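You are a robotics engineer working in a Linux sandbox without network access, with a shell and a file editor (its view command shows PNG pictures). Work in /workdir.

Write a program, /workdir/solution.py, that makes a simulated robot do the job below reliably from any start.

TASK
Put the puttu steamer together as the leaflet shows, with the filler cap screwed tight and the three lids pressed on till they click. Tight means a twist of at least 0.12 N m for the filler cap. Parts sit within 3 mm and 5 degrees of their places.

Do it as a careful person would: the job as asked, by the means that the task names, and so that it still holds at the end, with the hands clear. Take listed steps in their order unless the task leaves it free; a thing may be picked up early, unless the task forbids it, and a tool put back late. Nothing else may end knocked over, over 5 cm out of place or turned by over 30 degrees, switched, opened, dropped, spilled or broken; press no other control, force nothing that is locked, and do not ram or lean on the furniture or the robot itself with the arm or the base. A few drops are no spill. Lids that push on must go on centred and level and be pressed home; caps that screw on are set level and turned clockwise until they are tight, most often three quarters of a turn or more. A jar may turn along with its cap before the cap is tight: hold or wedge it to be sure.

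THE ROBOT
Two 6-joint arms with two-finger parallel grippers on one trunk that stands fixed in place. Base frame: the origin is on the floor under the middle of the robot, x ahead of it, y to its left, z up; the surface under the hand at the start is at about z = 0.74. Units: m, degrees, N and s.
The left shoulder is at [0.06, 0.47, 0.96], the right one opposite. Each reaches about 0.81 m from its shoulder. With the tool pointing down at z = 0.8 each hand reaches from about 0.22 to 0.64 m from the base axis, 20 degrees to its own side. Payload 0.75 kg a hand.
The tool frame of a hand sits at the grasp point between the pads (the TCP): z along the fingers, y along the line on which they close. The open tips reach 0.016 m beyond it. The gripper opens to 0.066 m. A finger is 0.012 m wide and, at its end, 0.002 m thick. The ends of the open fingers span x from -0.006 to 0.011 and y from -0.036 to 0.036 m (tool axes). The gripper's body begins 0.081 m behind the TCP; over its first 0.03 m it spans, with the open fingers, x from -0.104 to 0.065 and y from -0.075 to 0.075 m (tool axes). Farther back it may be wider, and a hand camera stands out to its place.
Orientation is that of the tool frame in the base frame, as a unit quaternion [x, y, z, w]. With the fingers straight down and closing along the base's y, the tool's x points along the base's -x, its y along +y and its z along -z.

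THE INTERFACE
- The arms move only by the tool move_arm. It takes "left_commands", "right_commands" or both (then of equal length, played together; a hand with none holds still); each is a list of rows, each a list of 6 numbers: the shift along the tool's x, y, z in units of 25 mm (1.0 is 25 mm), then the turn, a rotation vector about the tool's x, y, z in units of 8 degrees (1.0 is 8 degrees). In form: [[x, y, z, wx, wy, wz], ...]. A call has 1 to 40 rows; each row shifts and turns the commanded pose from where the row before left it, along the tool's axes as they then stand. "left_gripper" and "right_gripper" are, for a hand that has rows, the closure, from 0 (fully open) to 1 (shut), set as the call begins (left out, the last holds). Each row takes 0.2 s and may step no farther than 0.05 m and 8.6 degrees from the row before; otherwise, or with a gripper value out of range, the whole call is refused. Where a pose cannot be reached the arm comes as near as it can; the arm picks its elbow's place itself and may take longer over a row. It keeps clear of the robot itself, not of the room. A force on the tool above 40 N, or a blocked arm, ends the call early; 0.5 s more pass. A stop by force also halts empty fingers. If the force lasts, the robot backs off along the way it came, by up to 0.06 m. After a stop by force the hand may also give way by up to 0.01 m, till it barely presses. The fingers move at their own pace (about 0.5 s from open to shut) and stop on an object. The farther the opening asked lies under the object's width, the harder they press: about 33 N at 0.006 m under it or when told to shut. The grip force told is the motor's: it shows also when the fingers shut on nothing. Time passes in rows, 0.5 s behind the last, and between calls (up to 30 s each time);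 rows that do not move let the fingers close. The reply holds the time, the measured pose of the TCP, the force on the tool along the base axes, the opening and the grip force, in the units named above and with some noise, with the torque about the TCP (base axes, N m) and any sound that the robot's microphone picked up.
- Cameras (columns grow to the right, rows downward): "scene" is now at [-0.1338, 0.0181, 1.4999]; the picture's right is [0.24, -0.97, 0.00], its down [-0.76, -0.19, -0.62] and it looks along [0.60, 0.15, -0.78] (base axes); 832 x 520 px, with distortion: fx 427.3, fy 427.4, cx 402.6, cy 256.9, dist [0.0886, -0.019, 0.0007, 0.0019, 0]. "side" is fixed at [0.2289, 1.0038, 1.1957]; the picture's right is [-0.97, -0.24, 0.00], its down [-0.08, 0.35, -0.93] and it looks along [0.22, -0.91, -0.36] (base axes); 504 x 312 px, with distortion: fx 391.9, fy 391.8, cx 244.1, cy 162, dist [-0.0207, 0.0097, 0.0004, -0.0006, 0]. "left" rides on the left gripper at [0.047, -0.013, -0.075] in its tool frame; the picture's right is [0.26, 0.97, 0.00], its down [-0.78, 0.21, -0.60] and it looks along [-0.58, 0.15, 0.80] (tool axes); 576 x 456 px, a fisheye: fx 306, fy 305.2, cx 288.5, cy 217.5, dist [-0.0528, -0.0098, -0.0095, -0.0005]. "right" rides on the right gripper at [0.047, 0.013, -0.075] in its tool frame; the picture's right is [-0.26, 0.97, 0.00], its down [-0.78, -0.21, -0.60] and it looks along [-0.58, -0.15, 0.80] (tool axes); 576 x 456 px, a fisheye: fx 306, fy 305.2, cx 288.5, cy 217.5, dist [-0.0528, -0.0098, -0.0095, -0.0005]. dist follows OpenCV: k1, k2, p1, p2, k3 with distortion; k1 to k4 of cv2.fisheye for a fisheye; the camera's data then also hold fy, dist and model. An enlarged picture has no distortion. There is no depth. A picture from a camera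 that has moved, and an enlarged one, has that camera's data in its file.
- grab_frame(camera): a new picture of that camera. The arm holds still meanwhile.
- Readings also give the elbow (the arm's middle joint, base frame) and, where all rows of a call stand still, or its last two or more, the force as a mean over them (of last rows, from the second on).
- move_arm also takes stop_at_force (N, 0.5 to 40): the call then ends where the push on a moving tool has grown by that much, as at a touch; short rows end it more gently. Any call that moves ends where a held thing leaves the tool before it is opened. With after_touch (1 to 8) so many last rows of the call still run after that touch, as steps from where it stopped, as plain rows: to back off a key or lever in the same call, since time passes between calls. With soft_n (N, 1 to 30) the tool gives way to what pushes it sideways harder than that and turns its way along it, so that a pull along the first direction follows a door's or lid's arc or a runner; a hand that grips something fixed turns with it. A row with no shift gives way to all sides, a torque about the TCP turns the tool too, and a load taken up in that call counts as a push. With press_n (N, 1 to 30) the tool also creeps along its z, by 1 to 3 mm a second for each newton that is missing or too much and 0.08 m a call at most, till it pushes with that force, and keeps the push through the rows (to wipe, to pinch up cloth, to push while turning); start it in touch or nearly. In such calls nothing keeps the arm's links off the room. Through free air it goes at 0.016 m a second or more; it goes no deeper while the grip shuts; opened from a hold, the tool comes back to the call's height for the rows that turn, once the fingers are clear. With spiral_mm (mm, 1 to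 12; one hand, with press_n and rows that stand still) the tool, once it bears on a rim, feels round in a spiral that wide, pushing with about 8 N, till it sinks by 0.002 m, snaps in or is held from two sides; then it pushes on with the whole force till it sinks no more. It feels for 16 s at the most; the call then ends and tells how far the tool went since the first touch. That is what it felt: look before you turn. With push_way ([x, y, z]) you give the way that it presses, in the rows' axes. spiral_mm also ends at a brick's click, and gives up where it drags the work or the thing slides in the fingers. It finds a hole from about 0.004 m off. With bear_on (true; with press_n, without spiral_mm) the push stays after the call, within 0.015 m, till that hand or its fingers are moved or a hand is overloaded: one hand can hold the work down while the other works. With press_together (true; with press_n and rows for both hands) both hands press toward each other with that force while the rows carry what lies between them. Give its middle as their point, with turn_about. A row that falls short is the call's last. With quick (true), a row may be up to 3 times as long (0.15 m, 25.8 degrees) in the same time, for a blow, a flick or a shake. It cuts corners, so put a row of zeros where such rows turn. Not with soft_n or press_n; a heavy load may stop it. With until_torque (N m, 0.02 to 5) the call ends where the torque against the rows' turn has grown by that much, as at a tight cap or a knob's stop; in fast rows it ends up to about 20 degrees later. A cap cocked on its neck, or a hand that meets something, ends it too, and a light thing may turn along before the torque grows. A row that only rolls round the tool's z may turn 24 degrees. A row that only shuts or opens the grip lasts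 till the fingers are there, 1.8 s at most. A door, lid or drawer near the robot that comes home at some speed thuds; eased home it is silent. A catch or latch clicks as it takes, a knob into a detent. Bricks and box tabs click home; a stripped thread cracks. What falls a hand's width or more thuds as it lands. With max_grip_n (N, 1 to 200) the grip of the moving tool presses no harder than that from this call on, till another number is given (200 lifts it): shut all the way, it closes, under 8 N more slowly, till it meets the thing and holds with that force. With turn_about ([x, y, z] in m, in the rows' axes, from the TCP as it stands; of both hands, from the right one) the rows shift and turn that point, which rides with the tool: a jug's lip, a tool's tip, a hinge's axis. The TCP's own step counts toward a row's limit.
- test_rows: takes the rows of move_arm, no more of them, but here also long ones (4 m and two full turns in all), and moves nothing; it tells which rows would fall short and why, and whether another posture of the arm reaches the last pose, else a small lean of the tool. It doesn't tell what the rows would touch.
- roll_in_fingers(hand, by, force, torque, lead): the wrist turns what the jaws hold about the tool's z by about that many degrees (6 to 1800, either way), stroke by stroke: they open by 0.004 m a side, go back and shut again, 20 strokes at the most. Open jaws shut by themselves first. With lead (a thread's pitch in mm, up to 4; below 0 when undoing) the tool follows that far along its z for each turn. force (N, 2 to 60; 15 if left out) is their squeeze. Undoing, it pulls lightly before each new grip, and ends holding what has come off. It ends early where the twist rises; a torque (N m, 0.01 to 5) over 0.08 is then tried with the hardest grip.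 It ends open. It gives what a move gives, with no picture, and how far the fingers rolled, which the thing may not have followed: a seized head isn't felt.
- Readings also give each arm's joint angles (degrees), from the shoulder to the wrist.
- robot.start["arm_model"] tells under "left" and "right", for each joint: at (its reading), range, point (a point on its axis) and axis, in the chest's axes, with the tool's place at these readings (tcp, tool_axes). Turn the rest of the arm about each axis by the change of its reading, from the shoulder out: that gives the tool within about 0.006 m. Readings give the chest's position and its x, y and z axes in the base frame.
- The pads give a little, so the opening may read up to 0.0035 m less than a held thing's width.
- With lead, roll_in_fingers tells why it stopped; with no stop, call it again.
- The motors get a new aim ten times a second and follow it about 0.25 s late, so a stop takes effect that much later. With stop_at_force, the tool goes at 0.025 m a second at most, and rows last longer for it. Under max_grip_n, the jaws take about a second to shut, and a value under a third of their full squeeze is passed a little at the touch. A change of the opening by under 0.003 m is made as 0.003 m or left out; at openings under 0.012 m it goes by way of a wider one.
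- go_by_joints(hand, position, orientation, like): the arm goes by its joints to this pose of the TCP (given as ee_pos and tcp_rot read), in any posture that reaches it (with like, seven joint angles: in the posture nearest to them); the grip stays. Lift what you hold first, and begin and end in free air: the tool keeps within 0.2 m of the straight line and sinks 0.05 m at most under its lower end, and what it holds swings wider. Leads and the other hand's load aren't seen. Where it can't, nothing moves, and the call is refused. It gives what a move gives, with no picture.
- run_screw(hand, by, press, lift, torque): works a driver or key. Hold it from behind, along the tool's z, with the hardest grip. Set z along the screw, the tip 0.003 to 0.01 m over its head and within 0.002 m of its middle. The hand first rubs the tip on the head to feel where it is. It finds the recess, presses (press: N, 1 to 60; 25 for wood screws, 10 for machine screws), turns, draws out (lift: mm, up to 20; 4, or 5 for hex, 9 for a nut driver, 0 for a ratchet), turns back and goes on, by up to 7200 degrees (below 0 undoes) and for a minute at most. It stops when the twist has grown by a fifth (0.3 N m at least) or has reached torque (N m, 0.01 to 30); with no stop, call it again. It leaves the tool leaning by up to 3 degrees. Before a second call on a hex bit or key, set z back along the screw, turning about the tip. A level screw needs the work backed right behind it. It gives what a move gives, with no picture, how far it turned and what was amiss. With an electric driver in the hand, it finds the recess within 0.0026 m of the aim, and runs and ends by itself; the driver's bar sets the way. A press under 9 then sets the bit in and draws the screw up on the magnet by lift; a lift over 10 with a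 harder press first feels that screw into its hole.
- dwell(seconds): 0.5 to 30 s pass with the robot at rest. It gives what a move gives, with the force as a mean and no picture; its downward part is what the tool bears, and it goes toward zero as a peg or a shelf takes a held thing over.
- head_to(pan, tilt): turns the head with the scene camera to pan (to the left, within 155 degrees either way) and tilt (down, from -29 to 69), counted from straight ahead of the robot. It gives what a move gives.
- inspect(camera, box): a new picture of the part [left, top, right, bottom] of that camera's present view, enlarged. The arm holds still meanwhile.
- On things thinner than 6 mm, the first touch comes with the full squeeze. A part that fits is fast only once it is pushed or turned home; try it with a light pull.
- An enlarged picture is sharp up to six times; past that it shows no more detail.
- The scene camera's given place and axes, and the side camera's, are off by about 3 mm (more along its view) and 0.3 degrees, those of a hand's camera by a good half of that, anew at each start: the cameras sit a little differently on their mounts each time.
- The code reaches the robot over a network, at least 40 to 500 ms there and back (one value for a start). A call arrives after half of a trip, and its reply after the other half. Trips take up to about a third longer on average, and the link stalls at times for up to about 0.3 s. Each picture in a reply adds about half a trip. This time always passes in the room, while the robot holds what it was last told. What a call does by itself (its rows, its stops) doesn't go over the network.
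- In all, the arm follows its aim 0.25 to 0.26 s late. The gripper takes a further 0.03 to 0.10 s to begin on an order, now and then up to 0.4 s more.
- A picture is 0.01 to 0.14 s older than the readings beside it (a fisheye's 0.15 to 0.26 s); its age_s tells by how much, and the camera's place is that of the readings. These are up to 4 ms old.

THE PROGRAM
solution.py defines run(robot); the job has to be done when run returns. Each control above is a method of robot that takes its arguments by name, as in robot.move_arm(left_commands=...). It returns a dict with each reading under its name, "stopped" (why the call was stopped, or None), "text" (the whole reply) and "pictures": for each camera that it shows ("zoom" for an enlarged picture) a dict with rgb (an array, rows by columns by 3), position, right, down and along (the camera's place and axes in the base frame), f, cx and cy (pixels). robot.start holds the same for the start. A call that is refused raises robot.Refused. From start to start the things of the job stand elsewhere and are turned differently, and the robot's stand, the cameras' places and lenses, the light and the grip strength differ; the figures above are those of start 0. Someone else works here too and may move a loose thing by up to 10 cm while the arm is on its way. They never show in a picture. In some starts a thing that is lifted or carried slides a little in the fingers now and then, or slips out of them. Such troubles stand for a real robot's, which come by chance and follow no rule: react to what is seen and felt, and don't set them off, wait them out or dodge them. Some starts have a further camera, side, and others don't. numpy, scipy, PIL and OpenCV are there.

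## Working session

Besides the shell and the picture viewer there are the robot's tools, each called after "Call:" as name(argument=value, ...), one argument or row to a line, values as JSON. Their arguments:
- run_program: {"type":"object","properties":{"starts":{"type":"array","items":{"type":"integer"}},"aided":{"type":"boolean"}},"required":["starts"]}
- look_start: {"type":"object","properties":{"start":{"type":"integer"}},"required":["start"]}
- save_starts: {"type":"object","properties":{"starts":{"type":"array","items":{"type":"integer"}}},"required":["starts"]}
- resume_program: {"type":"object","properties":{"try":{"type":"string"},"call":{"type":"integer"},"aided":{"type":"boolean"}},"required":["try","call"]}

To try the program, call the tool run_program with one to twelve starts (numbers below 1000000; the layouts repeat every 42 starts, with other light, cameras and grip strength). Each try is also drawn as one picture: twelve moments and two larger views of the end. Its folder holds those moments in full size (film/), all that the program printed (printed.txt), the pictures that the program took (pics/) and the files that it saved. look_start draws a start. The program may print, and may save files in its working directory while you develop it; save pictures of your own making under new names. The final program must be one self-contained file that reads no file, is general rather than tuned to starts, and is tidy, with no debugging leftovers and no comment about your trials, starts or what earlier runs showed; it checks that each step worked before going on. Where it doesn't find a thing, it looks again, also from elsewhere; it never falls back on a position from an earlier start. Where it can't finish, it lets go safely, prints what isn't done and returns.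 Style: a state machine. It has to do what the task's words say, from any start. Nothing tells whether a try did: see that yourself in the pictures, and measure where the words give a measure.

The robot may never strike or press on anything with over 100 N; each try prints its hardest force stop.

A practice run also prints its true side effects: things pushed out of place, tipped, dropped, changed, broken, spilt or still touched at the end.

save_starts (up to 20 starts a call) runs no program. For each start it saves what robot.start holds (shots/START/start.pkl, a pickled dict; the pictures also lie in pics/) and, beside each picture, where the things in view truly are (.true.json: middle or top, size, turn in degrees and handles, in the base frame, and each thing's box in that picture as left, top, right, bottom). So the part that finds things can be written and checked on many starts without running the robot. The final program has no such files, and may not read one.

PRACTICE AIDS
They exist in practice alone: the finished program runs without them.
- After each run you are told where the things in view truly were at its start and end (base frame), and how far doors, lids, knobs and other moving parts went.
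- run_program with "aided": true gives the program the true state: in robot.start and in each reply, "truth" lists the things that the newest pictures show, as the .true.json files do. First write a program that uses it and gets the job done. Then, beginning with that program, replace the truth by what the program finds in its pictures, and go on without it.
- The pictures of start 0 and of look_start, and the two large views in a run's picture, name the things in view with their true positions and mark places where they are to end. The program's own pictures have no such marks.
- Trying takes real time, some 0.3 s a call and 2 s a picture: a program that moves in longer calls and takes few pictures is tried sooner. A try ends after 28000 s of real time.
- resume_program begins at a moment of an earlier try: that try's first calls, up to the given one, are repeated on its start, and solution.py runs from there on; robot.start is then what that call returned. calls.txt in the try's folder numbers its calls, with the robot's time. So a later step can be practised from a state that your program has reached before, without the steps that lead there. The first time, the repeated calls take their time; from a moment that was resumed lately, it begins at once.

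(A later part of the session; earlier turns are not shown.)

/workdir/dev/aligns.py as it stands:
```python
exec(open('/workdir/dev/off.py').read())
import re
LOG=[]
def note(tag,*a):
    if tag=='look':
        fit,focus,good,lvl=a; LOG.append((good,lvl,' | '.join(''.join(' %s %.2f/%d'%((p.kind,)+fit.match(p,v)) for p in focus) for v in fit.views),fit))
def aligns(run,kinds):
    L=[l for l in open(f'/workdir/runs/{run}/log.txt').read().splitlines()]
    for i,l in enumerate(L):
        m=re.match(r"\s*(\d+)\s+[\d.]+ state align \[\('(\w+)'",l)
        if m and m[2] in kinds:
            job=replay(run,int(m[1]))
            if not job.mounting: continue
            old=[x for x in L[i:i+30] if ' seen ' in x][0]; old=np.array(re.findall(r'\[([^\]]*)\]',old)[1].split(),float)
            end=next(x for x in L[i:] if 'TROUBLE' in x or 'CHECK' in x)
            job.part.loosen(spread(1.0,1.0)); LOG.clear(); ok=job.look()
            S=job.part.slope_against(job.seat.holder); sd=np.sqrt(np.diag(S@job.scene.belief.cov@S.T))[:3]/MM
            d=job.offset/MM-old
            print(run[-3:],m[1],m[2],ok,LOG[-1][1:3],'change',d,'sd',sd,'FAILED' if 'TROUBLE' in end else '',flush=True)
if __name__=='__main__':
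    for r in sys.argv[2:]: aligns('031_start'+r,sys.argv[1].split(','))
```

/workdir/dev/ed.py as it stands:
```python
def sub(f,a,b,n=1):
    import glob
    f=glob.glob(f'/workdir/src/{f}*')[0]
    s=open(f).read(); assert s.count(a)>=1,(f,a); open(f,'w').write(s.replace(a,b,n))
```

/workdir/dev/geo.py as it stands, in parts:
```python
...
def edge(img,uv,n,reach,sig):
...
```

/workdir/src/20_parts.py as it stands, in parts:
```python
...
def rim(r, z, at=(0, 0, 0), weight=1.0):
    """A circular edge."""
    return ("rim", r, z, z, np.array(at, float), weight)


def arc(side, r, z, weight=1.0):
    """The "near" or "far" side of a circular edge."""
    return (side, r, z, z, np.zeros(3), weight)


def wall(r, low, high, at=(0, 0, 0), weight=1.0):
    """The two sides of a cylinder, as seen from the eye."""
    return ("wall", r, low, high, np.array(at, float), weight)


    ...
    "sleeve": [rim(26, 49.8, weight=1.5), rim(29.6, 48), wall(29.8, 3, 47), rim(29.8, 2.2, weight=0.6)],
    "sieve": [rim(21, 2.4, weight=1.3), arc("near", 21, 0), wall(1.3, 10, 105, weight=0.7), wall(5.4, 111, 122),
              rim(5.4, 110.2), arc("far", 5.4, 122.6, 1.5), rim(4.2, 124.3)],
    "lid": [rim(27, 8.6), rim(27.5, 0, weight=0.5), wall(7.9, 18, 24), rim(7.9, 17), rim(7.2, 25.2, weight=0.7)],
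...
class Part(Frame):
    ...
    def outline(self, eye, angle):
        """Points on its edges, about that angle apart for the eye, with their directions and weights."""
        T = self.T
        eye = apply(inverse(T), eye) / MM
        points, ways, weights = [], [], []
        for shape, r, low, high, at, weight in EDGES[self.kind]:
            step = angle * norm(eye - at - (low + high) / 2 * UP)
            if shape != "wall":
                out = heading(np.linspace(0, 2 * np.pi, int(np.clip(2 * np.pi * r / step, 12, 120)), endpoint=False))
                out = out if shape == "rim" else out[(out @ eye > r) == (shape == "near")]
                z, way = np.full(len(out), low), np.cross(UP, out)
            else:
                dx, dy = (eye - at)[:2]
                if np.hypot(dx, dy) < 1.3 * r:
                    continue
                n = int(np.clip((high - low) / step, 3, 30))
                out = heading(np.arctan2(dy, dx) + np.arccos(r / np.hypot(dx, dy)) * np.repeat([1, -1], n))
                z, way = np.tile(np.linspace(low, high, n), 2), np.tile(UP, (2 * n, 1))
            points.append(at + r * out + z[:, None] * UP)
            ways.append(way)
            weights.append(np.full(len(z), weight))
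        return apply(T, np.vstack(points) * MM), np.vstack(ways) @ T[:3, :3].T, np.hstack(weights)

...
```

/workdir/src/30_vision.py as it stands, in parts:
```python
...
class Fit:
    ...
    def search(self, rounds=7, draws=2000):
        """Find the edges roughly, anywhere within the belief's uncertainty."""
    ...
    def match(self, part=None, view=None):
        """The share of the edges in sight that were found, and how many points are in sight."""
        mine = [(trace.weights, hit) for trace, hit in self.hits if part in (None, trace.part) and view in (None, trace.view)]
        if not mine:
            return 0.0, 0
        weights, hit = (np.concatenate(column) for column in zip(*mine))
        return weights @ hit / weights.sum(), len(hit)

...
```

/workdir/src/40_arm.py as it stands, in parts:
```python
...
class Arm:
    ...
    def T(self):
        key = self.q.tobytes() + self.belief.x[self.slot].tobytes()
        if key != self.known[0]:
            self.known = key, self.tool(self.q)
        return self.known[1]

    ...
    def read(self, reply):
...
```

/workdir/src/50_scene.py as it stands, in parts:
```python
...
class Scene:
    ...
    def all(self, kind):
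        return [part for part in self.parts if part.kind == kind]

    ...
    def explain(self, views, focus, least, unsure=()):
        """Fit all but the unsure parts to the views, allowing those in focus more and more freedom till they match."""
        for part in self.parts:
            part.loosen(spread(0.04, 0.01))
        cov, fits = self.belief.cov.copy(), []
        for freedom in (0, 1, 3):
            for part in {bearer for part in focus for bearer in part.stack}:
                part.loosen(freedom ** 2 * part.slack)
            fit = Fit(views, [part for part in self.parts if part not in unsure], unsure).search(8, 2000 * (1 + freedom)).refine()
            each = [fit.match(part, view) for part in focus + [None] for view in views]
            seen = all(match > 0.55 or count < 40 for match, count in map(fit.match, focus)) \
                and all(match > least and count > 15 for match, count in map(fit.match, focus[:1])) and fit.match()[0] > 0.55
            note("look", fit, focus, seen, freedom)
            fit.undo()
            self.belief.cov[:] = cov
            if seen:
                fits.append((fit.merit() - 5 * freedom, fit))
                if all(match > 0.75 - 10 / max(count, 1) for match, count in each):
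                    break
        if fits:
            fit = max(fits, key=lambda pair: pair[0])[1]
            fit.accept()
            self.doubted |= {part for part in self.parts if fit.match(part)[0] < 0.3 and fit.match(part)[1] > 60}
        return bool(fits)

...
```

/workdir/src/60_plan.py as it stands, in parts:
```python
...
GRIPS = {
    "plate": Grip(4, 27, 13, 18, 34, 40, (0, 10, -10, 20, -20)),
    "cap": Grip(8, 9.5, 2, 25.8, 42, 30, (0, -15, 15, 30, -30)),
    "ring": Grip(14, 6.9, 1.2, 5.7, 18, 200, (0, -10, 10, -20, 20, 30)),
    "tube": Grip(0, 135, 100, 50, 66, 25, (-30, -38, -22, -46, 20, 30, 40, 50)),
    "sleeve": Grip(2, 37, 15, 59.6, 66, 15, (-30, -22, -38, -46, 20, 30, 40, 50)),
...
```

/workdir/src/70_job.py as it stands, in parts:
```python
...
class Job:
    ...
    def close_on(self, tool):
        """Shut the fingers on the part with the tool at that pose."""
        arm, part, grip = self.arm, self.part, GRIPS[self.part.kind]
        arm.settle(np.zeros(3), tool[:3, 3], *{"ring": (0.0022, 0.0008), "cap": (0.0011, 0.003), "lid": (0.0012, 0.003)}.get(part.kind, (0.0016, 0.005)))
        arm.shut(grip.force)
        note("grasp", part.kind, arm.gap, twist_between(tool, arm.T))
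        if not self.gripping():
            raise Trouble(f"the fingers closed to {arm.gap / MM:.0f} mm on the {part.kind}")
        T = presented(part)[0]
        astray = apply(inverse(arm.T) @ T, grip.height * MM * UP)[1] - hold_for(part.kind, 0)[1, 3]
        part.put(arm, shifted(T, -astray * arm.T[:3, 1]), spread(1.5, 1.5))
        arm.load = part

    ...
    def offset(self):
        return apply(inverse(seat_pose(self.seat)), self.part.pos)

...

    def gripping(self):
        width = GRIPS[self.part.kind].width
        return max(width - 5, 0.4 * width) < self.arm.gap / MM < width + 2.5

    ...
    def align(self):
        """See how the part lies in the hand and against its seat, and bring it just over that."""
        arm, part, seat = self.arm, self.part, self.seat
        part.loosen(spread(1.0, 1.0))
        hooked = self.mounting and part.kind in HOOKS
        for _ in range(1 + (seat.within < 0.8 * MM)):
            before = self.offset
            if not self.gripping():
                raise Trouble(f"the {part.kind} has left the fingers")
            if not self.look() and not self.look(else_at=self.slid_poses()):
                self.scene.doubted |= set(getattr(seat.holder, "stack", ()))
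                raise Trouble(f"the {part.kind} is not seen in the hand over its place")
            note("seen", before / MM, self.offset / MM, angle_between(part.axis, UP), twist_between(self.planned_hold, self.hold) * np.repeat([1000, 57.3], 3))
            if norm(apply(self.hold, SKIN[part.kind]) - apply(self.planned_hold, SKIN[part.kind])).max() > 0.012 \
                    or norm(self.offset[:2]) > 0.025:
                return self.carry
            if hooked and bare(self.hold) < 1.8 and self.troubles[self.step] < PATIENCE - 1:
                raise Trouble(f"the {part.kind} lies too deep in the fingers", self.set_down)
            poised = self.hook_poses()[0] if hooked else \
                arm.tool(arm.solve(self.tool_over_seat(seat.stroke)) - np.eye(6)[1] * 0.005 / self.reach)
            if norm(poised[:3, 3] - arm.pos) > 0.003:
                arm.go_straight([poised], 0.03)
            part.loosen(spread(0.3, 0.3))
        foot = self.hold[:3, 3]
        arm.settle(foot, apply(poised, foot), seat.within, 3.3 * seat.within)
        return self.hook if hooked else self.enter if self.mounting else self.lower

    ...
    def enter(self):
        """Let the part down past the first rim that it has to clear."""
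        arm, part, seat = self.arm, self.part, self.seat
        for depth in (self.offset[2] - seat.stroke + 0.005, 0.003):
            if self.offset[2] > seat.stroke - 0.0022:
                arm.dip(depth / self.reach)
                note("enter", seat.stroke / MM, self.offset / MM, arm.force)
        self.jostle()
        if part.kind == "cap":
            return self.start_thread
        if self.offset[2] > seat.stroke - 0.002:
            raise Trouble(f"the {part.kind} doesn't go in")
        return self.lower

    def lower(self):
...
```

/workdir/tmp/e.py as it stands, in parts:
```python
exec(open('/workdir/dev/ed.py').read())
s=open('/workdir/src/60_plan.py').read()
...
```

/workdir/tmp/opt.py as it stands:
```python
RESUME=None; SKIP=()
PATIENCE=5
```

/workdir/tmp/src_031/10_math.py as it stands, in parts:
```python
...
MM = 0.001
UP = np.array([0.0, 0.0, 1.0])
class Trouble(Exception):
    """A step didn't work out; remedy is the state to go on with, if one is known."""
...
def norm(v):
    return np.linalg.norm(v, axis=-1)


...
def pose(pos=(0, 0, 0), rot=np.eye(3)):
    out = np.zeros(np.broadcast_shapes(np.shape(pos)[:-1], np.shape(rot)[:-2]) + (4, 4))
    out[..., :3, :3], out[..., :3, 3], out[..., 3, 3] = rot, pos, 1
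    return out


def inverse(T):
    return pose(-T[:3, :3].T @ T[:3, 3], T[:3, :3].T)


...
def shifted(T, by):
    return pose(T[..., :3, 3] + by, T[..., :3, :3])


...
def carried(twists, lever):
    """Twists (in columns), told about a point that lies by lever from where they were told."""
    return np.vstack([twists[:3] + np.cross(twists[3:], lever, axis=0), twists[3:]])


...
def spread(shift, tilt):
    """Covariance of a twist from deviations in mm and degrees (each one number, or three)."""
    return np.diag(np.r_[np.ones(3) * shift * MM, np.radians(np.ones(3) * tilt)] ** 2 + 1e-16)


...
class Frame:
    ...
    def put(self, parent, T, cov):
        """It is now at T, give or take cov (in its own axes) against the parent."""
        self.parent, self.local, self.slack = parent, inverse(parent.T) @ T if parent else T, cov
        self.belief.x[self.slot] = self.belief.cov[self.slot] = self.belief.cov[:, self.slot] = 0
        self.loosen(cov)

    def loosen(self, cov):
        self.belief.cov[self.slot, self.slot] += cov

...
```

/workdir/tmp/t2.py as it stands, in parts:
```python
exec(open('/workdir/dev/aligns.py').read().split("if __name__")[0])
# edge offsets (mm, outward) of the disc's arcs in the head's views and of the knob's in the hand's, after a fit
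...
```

```bash
cd /workdir && python3 - <<'EOF'
exec(open('dev/ed.py').read())
sub('20','''def arc(side, r, z, weight=1.0):
    """The "near" or "far" side of a circular edge."""
    return (side, r, z, z, np.zeros(3), weight)
''','''def brow(r, z, weight=1.0):
    """The far side of a circular edge."""
    return ("brow", r, z, z, np.zeros(3), weight)
''')
sub('20','''out = out if shape == "rim" else out[(out @ eye > r) == (shape == "near")]''','''out = out[out @ eye < r] if shape == "brow" else out''')
sub('20','''"sieve": [rim(21, 2.4, weight=1.3), arc("near", 21, 0), wall(1.3, 10, 105, weight=0.7), wall(5.4, 111, 122),
              rim(5.4, 110.2), arc("far", 5.4, 122.6, 1.5), rim(4.2, 124.3)],''','''"sieve": [rim(21, 2.4, weight=1.5), wall(1.3, 10, 105, weight=0.7), wall(5.4, 111, 122), rim(5.3, 110.2),
              brow(5.4, 122.6, 1.5), rim(4.2, 124.3)],''')
sub('70','''        part.put(arm, shifted(T, -astray * arm.T[:3, 1]), spread(1.5, 1.5))
''','''        part.put(arm, shifted(T, -astray * arm.T[:3, 1]), 0)
        part.put(arm, part.T, self.slippage(1.5))
''')
sub('70','''    def gripping(self):''','''    def slippage(self, size):
        """How unsure the held part's place is if it has slid and turned between the pads by about that many mm and degrees."""
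        pads = inverse(self.hold) @ pose(UP * GRIPS[self.part.kind].pad * MM)
        lever = carried(np.kron(np.eye(2), pads[:3, :3]), -pads[:3, 3])
        return lever @ spread(size * np.array([1, 0.4, 1]), size * np.array([0.6, 1, 0.6])) @ lever.T

    def gripping(self):''')
sub('70','''        part.loosen(spread(1.0, 1.0))
        hooked =''','''        part.loosen(self.slippage(1.5))
        hooked =''')
sub('70','part.loosen(spread(0.3, 0.3))','part.loosen(self.slippage(0.3))')
s=open('dev/aligns.py').read()
s=s.replace("job.part.loosen(spread(1.0,1.0)); LOG.clear()","prep(job); LOG.clear()").replace("def aligns(","""def prep(job):
    p=job.part
    if not p.belief.x[p.slot].any(): p.put(job.arm,p.T,job.slippage(1.5))
    p.slack=job.slippage(1.5); p.loosen(p.slack)
def aligns(""")
open('dev/aligns.py','w').write(s)
EOF
(python3 dev/aligns.py sieve 74 86 104 75 76 77 > tmp/a1.txt & python3 dev/aligns.py sieve 78 79 80 81 88 90 > tmp/a2.txt; wait); cat tmp/a1.txt tmp/a2.txt | sed 's/sieve True//; s/sd \[.*\]//'
```

```text
t74 474  (0, ' sieve 0.76/52 tube 0.00/0 |  sieve 0.99/120 tube 0.96/98') change [ 2.11 -0.85 -1.66]  
t74 498  (0, ' sieve 0.86/52 tube 0.00/0 |  sieve 0.95/120 tube 0.98/146') change [ 0.4  -0.5  -0.67]  
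t74 524  (0, ' sieve 0.92/52 tube 0.00/0 |  sieve 0.97/123 tube 0.99/142') change [ 0.55 -0.75 -0.78]  FAILED
t74 540  (0, ' sieve 0.80/53 tube 1.00/6 |  sieve 0.99/121 tube 0.98/141') change [ 0.75 -1.1  -1.11]  
t86 349  (0, ' sieve 0.69/50 tube 0.56/9 |  sieve 0.84/105 tube 0.97/93') change [ 1.92  0.18 -1.74]  FAILED
t86 358  (1, ' sieve 0.93/57 tube 0.64/11 |  sieve 0.97/127 tube 0.98/98') change [ 5.69  0.54 -3.98]  FAILED
t86 379  (0, ' sieve 0.91/60 tube 0.79/14 |  sieve 0.95/112 tube 0.99/97') change [ 1.85  0.24 -1.3 ]  
t86 399  (0, ' sieve 0.85/60 tube 0.57/14 |  sieve 0.95/81 tube 0.96/163') change [ 0.31  1.03 -0.85]  
t86 421  (0, ' sieve 0.89/60 tube 0.86/7 |  sieve 0.99/122 tube 0.98/164') change [ 1.19 -1.09 -1.23]  
104 364  (0, ' sieve 0.91/57 tube 0.55/11 |  sieve 0.95/116 tube 0.99/84') change [ 1.24  0.16 -1.03]  FAILED
104 377  (0, ' sieve 0.92/52 tube 0.91/11 |  sieve 0.93/120 tube 0.98/86') change [ 4.29  0.32 -3.05]  FAILED
104 385  (0, ' sieve 0.95/54 tube 1.00/11 |  sieve 0.82/117 tube 0.97/85') change [ 0.66  0.39 -1.18]  FAILED
104 407  (0, ' sieve 0.94/54 tube 0.75/8 |  sieve 0.98/118 tube 0.98/85') change [ 1.25  0.29 -0.97]  
104 426  (0, ' sieve 0.92/56 tube 0.00/0 |  sieve 0.96/116 tube 0.99/157') change [-1.09  0.55  0.89]  
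104 447  (0, ' sieve 0.85/53 tube 0.82/11 |  sieve 0.98/116 tube 0.97/170') change [ 0.29 -0.16 -0.26]  
t75 472  (0, ' sieve 0.79/89 tube 0.00/0 |  sieve 0.99/116 tube 0.99/83') change [-1.03  1.19  1.17]  
t75 493  (0, ' sieve 0.80/53 tube 0.75/4 |  sieve 0.99/119 tube 0.99/169') change [-0.52  0.46  0.58]  
t75 516  (0, ' sieve 0.85/60 tube 0.83/6 |  sieve 0.97/120 tube 0.99/172') change [-0.39  0.37  0.46]  
t76 356  (0, ' sieve 0.87/53 tube 0.60/5 |  sieve 0.98/114 tube 0.96/94') change [ 0.92 -0.02 -0.67]  
t76 379  (0, ' sieve 0.82/54 tube 0.71/7 |  sieve 0.93/116 tube 0.96/141') change [ 0.27 -0.23 -0.31]  
t76 400  (0, ' sieve 0.80/57 tube 0.00/6 |  sieve 0.99/116 tube 0.95/163') change [-0.17 -0.01  0.12]  
t77 323  (0, ' sieve 0.90/54 tube 0.88/8 |  sieve 0.98/86 tube 0.98/84') change [ 1.75  0.16 -1.26]  
t77 344  (0, ' sieve 0.86/54 tube 0.00/0 |  sieve 0.99/83 tube 0.96/163') change [ 1.13 -0.6  -1.04]  
t77 365  (0, ' sieve 0.91/54 tube 0.75/4 |  sieve 0.99/124 tube 0.96/168') change [ 0.55 -0.2  -0.53]  
t78 407  (0, ' sieve 0.79/65 tube 0.67/6 |  sieve 0.91/116 tube 0.98/97') change [ 3.09 -0.2  -2.23]  
t78 435  (0, ' sieve 0.85/55 tube 0.00/0 |  sieve 0.97/119 tube 0.94/158') change [ 0.08 -0.08 -0.11]  
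t78 457  (0, ' sieve 0.97/54 tube 0.50/12 |  sieve 0.94/115 tube 0.98/167') change [ 0.17 -0.14 -0.18]  
t79 426  (0, ' sieve 0.94/52 tube 0.88/8 |  sieve 0.99/93 tube 0.96/112') change [ 0.82 -0.28 -0.65]  
t79 446  (0, ' sieve 0.92/54 tube 0.25/4 |  sieve 0.97/123 tube 0.94/160') change [ 0.5  -0.35 -0.52]  
t79 471  (0, ' sieve 0.94/55 tube 0.67/12 |  sieve 0.98/122 tube 0.97/165') change [ 0.38  1.06 -0.9 ]  
t80 330  (0, ' sieve 0.80/57 tube 0.40/5 |  sieve 0.91/86 tube 0.93/97') change [ 0.58  0.16 -0.44]  
t80 350  (0, ' sieve 0.78/56 tube 0.50/4 |  sieve 0.86/81 tube 0.96/136') change [0.17 0.12 1.1 ]  
t80 370  (0, ' sieve 0.87/56 tube 0.00/0 |  sieve 0.95/118 tube 0.97/159') change [ 0.74  0.04 -0.6 ]  
t81 396  (0, ' sieve 0.81/52 tube 0.69/13 |  sieve 0.96/117 tube 1.00/92') change [ 2.09 -0.59 -1.49]  
t81 417  (0, ' sieve 0.85/53 tube 0.92/13 |  sieve 0.95/122 tube 0.94/158') change [ 1.18 -2.31 -2.02]  
t81 442  (0, ' sieve 0.93/56 tube 1.00/7 |  sieve 0.97/123 tube 0.97/161') change [ 1.1  -0.75 -1.12]  
t88 349  (0, ' sieve 0.88/55 tube 0.80/5 |  sieve 0.95/116 tube 0.98/140') change [ 0.16  0.03 -0.14]  
t88 377  (0, ' sieve 0.89/53 tube 0.80/5 |  sieve 0.94/87 tube 0.95/100') change [ 0.77 -0.52 -0.69]  
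t88 398  (0, ' sieve 0.88/52 tube 0.71/7 |  sieve 0.94/119 tube 0.95/165') change [ 1.35 -1.08 -1.49]  
t90 323  (0, ' sieve 0.90/53 tube 0.94/16 |  sieve 0.95/70 tube 0.97/82') change [ 0.58  0.09 -0.34]  
t90 343  (0, ' sieve 0.77/52 tube 0.73/11 |  sieve 0.97/123 tube 0.96/154') change [ 1.4  -0.35 -1.02]  
t90 367  (0, ' sieve 0.87/58 tube 1.00/5 |  sieve 0.96/113 tube 0.96/145') change [-0.81  0.23  0.49]  
```

```bash
cd /workdir && python3 - <<'EOF'
exec(open('dev/ed.py').read())
sub('70','''        if self.offset[2] > seat.stroke - 0.002:
            raise Trouble(f"the {part.kind} doesn't go in")''','''        if self.offset[2] > seat.stroke - 0.002:
            sight = part.pos - self.scene.head.pos  # it stands on the rim, which tells its place along the head's line of sight
            part.put(arm, shifted(part.T, sight / sight[2] * np.clip(seat.stroke - self.offset[2], -0.005, 0)), part.slack)
            raise Trouble(f"the {part.kind} doesn't go in")''')
sub('50','''                if all(match > 0.75 - 10 / max(count, 1) for match, count in each):
''','''                if all(match > 0.75 - 10 / max(count, 1) for match, count in each) \\
                        and all(fit.match(part)[0] > 0.88 for part in focus if isinstance(part.parent, Arm)):
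''')
EOF
(python3 dev/aligns.py sieve,tube,sleeve,lid,ring,cap,plate 74 86 104 75 76 77 > tmp/a1.txt & python3 dev/aligns.py sieve,tube,sleeve,lid,ring,cap,plate 78 79 80 81 88 90 > tmp/a2.txt; wait); python3 - <<'EOF'
import re,numpy as np
from collections import defaultdict
R=defaultdict(list)
for l in open('/workdir/tmp/a1.txt').readlines()+open('/workdir/tmp/a2.txt').readlines():
    k=l.split()[2]; d=np.array(re.search(r'change \[([^\]]*)\]',l)[1].split(),float); R[k].append(d)
    if 'False' in l or (np.linalg.norm(d)>(1.2 if k!='sieve' else 3.5)) or 'FAILED' in l: print(re.sub(r'sd \[.*\]','',l.strip()))
for k,v in R.items(): print(k,len(v),np.mean(v,0).round(2),np.std(v,0).round(2))
EOF
```

```text
t74 217 tube True (0, ' tube 1.00/85 plate 0.75/116 |  tube 0.97/181 plate 0.93/451') change [ 1.09 -0.25 -0.72] 
t74 524 sieve True (0, ' sieve 0.92/52 tube 0.00/0 |  sieve 0.97/123 tube 0.99/142') change [ 0.55 -0.75 -0.78]  FAILED
t74 640 lid True (3, ' lid 0.88/131 tube 0.00/0 |  lid 0.92/58 tube 0.97/126') change [ 0.17 -0.53 -1.53] 
t86 349 sieve True (3, ' sieve 0.59/49 tube 0.83/6 |  sieve 0.86/101 tube 0.95/94') change [ 1.92  0.18 -1.74]  FAILED
t86 358 sieve True (1, ' sieve 0.93/57 tube 0.64/11 |  sieve 0.97/127 tube 0.98/98') change [ 5.69  0.54 -3.98]  FAILED
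104 364 sieve True (0, ' sieve 0.91/57 tube 0.55/11 |  sieve 0.95/116 tube 0.99/84') change [ 1.24  0.16 -1.03]  FAILED
104 377 sieve True (0, ' sieve 0.92/52 tube 0.91/11 |  sieve 0.93/120 tube 0.98/86') change [ 4.29  0.32 -3.05]  FAILED
104 385 sieve True (1, ' sieve 0.88/50 tube 0.92/12 |  sieve 0.95/123 tube 0.98/85') change [ 4.97  0.45 -3.64]  FAILED
t78 407 sieve True (1, ' sieve 0.81/63 tube 0.83/6 |  sieve 0.94/116 tube 0.98/97') change [ 3.51 -0.25 -2.61] 
plate 12 [-0.02  0.   -0.02] [0.04 0.02 0.04]
cap 12 [-0.08 -0.04  0.06] [0.15 0.1  0.11]
ring 39 [ 0.02  0.01 -0.06] [0.06 0.04 0.17]
tube 36 [ 0.05 -0.01 -0.04] [0.22 0.05 0.13]
sleeve 36 [ 0.16 -0.04  0.16] [0.22 0.16 0.17]
sieve 42 [ 1.   -0.11 -0.83] [1.43 0.64 1.1 ]
lid 36 [ 0.04 -0.06 -0.05] [0.31 0.22 0.38]
```

```bash
cd /workdir && f(){ grep -v -E " (followed|settle|pose|way|plans) " runs/031_start$1/log.txt | grep -B$3 -A$4 -m1 "TROUBLE $2" | cut -c1-170 | sed 's/ cpu.*//'; echo; }; f 74 "the right arm" 4 16; f 74 "the fingers don" 4 8; f 79 "no tube" 2 12; f 80 "the fingers closed" 4 10; grep -E "^ +5(2[6-9]|3[0-5]) .*settle" runs/031_start74/log.txt | cut -c1-150
```

```text
 374  794.2 state choose [('sleeve', 1)] right
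 374  794.2 state approach [('sleeve', 1)] left
 377  809.7 look True 0 0.93/444 sleeve 0.90/172 u 3.7 low:
 377  809.7 state grasp [('sleeve', 1)] left
 378  813.2 TROUBLE the fingers don't get round the sleeve
 378  813.2 state recover [('sleeve', 1)] left
 380  817.0 state review [('sleeve', 1)] left
 382  823.4 look True 0 0.96/1118 plate 0.97/97 u 1.0 low:
 389  823.4 look False 0 0.67/629 sleeve 0.45/323 u 0.8 low:sleeve 0.45/323
 389  823.4 look True 1 0.99/628 sleeve 1.00/322 u 4.6 low:
 389  823.4 state resume [('sleeve', 1)] left
 389  823.4 state choose [('sleeve', 1)] left
 389  823.4 state approach [('sleeve', 1)] left

 299  673.2 CHECK tube [0.75 0.75 0.38] 0.1092
 299  673.2 state choose [('tube', 2)] left
 299  673.2 TROUBLE no tube is to be seen
 299  673.2 state recover [('tube', 2)] left
 301  679.7 state review [('tube', 2)] left
 303  683.7 look True 0 0.94/1517 plate 0.92/333 u 1.1 low:
 310  683.7 confirm tube [647.83 -86.01 741.63] 0.90/300
 310  683.7 state resume [('tube', 2)] left
 310  683.7 state choose [('tube', 2)] left
 310  683.7 state approach [('tube', 2)] right
 312  696.5 look True 0 0.73/241 tube 0.97/58 u 1.0 low:sleeve 0.26/57
 312  696.5 state grasp [('tube', 2)] right
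 315  704.2 grasp tube 0.049 [-0.7  -0.68 -0.03  0.48 -0.   -0.14]
 316  706.7 state carry [('tube', 2)] right
 317  713.1 state align [('tube', 2)] right

 143  276.8 state approach [('ring', 2)] left
 145  284.4 look True 0 0.95/174 ring 0.95/174 u 1.6 low:
 145  284.4 state grasp [('ring', 2)] left
 148  290.9 grasp ring 0.0 [-0.56 -0.75  0.55 -0.24  0.07 -0.11]
 148  290.9 TROUBLE the fingers closed to 0 mm on the ring
 148  290.9 state recover [('ring', 2)] left
 150  294.6 state review [('ring', 2)] left
 152  297.4 look True 0 0.93/1181 plate 0.93/627 u 0.7 low:
 158  297.4 state resume [('ring', 2)] left
 158  297.4 state choose [('ring', 2)] left
 158  297.4 state approach [('ring', 2)] left
 160  304.2 look True 0 0.93/184 ring 0.93/184 u 1.8 low:
 160  304.2 state grasp [('ring', 2)] left
 163  310.6 grasp ring 0.0049 [-0.96 -0.19 -0.11 -0.03  0.16 -0.25]
 164  313.1 state carry [('ring', 2)] left

 528 1142.6 settle [2.13 1.69 0.19] [ 0.3   0.   -0.09] [ 0.44  0.   -0.32] [-0.01 -0.01 -0.12]
 529 1144.2 settle [ 2.19  1.94 -0.58] [ 0.33  0.   -0.04] [ 0.5   0.   -0.32] [ 0.09  0.01 -0.46]
 530 1145.8 settle [ 1.17  1.87 -3.3 ] [0.24 0.26 0.14] [0.45 1.02 0.32] [ 0.05  0.81 -0.22]
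 531 1147.3 settle [0.29 1.91 2.79] [ 0.17 -0.45  0.18] [ 0.42 -1.21  0.32] [-0.01 -0.22 -0.  ]
 532 1148.9 settle [-0.21  2.07  0.54] [ 0.15 -0.3   0.32] [ 0.43 -1.06  0.7 ] [-0.07 -0.09  0.31]
 533 1150.5 settle [0.77 2.47 1.6 ] [ 0.26 -0.33  0.21] [ 0.57 -1.28  0.59] [ 0.19 -0.24  0.22]
 534 1152.0 settle [0.02 1.96 0.62] [ 0.16 -0.27  0.26] [ 0.3  -1.03  0.64] [-0.02 -0.27  0.67]
 535 1153.6 settle [1.81 0.56 2.54] [ 0.19  0.   -0.26] [ 0.36  0.   -0.64] [ 0.06 -0.01 -0.18]
```

```bash
cd /workdir && grep -E "state (tamp|grasp|hook)|CHECK| tamp | grasp |TROUBLE" runs/031_start75/log.txt | awk '$1>=140 && $1<=275' | sed 's/ cpu.*//' | cut -c1-150; grep -E "confirm|lost" runs/031_start79/log.txt | awk '$1<120' | cut -c1-100 | grep tube
```

```text
 144  295.6 state hook [('ring', 1)] left
 156  316.0 CHECK ring [ 0.08  0.23 11.07] 18.3635
 156  316.0 TROUBLE the ring doesn't sit in its place
 156  316.0 state tamp [('ring', 1)] left
 163  334.5 tamp 24.1966 [0.95 0.49 0.82] [-2.1  2.6 -1.1]
 167  338.8 CHECK ring [-0.31 -0.35 10.82] 16.6321
 167  338.8 TROUBLE the ring doesn't sit in its place
 167  338.8 state tamp [('ring', 1)] left
 175  358.0 tamp 24.9347 [ 0.82 -0.57  3.29] [ 2.9 -4.9  0.8]
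 179  362.4 CHECK ring [ 0.34 -0.18 10.4 ] 15.3886
 179  362.4 TROUBLE the ring doesn't sit in its place
 179  362.4 state tamp [('ring', 1)] left
 185  384.0 tamp 25.0778 [ 1.15  0.59 -0.21] [-1.6  1.7 -2.2]
 189  388.4 CHECK ring [-0.22 -0.27 10.76] 17.5147
 189  388.4 TROUBLE the ring doesn't sit in its place
 189  388.4 state tamp [('ring', 1)] left
 193  403.8 tamp 24.5627 [-2.03 -1.45  4.76] [-2.9  3.6 -1.3]
 197  408.2 CHECK ring [-0.29 -0.71  9.68] 14.3738
 197  408.2 TROUBLE the ring doesn't sit in its place
 197  408.2 state tamp [('ring', 1)] left
 201  422.5 tamp 25.6934 [0.87 0.34 0.42] [ 4.2 -7.8  0.2]
 205  426.8 CHECK ring [-0.23 -0.86 -0.48] 0.4801
 207  433.5 state grasp [('ring', 2)] left
 211  440.9 grasp ring 0.0053 [ 0.22 -0.3  -0.52  0.24  0.13 -0.23]
 217  454.3 state hook [('ring', 2)] left
 229  474.6 CHECK ring [-0.17 -0.01 11.8 ] 20.2758
 229  474.6 TROUBLE the ring doesn't sit in its place
 231  482.6 state grasp [('ring', 2)] left
 233  487.1 grasp ring 0.0051 [0.47 0.43 0.21 0.08 0.06 0.09]
 238  500.0 state hook [('ring', 2)] left
 247  513.8 CHECK ring [-0.97 -0.59  7.45] 14.591
 247  513.8 TROUBLE the ring doesn't sit in its place
 247  513.8 state tamp [('ring', 2)] left
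 251  526.3 tamp 26.1056 [ 0.57 -0.1  -0.92] [ 4.1 -4.3 -0.9]
 255  530.6 CHECK ring [-1.24 -0.49 -0.22] 0.1591
 258  541.5 state grasp [('tube', 0)] right
 260  546.9 grasp tube 0.0494 [ 0.19 -0.59 -3.29 -0.12  0.34 -0.02]
 271  574.5 state grasp [('tube', 0)] left
 275  583.4 grasp tube 0.0491 [-0.46 -1.37 -0.03 -0.17 -0.22 -0.14]
  16   11.7 confirm tube [ 534.75 -232.35  748.33] 0.98/313
  17   11.7 confirm tube [567.99 -78.22 748.33] 0.96/317
```

```bash
cd /workdir; ls; wc -l src/*.py; cat dev/build.py dev/b.sh
```

```text
dev
pics
runs
shots
solution.py
src
src_old
start0
tmp
  168 src/10_math.py
  140 src/20_parts.py
  207 src/30_vision.py
  276 src/40_arm.py
  253 src/50_scene.py
  257 src/60_plan.py
  676 src/70_job.py
 1977 total
import sys,glob
src=''.join(open(f).read() for f in sorted(glob.glob('/workdir/src/*.py'))).rstrip()+'\n'
for f in sys.argv[1:]: src+='\n\n'+open(f).read()
open('/workdir/solution.py','w').write(src)
compile(src,'s','exec'); print(len(src.splitlines()),'lines')
#!/bin/bash
# usage: b.sh 'RESUME=...' ['SKIP=...'] [extra files]
cd /workdir; printf 'RESUME=None; SKIP=()\n%s\n' "$1" > tmp/opt.py; shift; python3 dev/build.py dev/tail.py "$@" tmp/opt.py
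```

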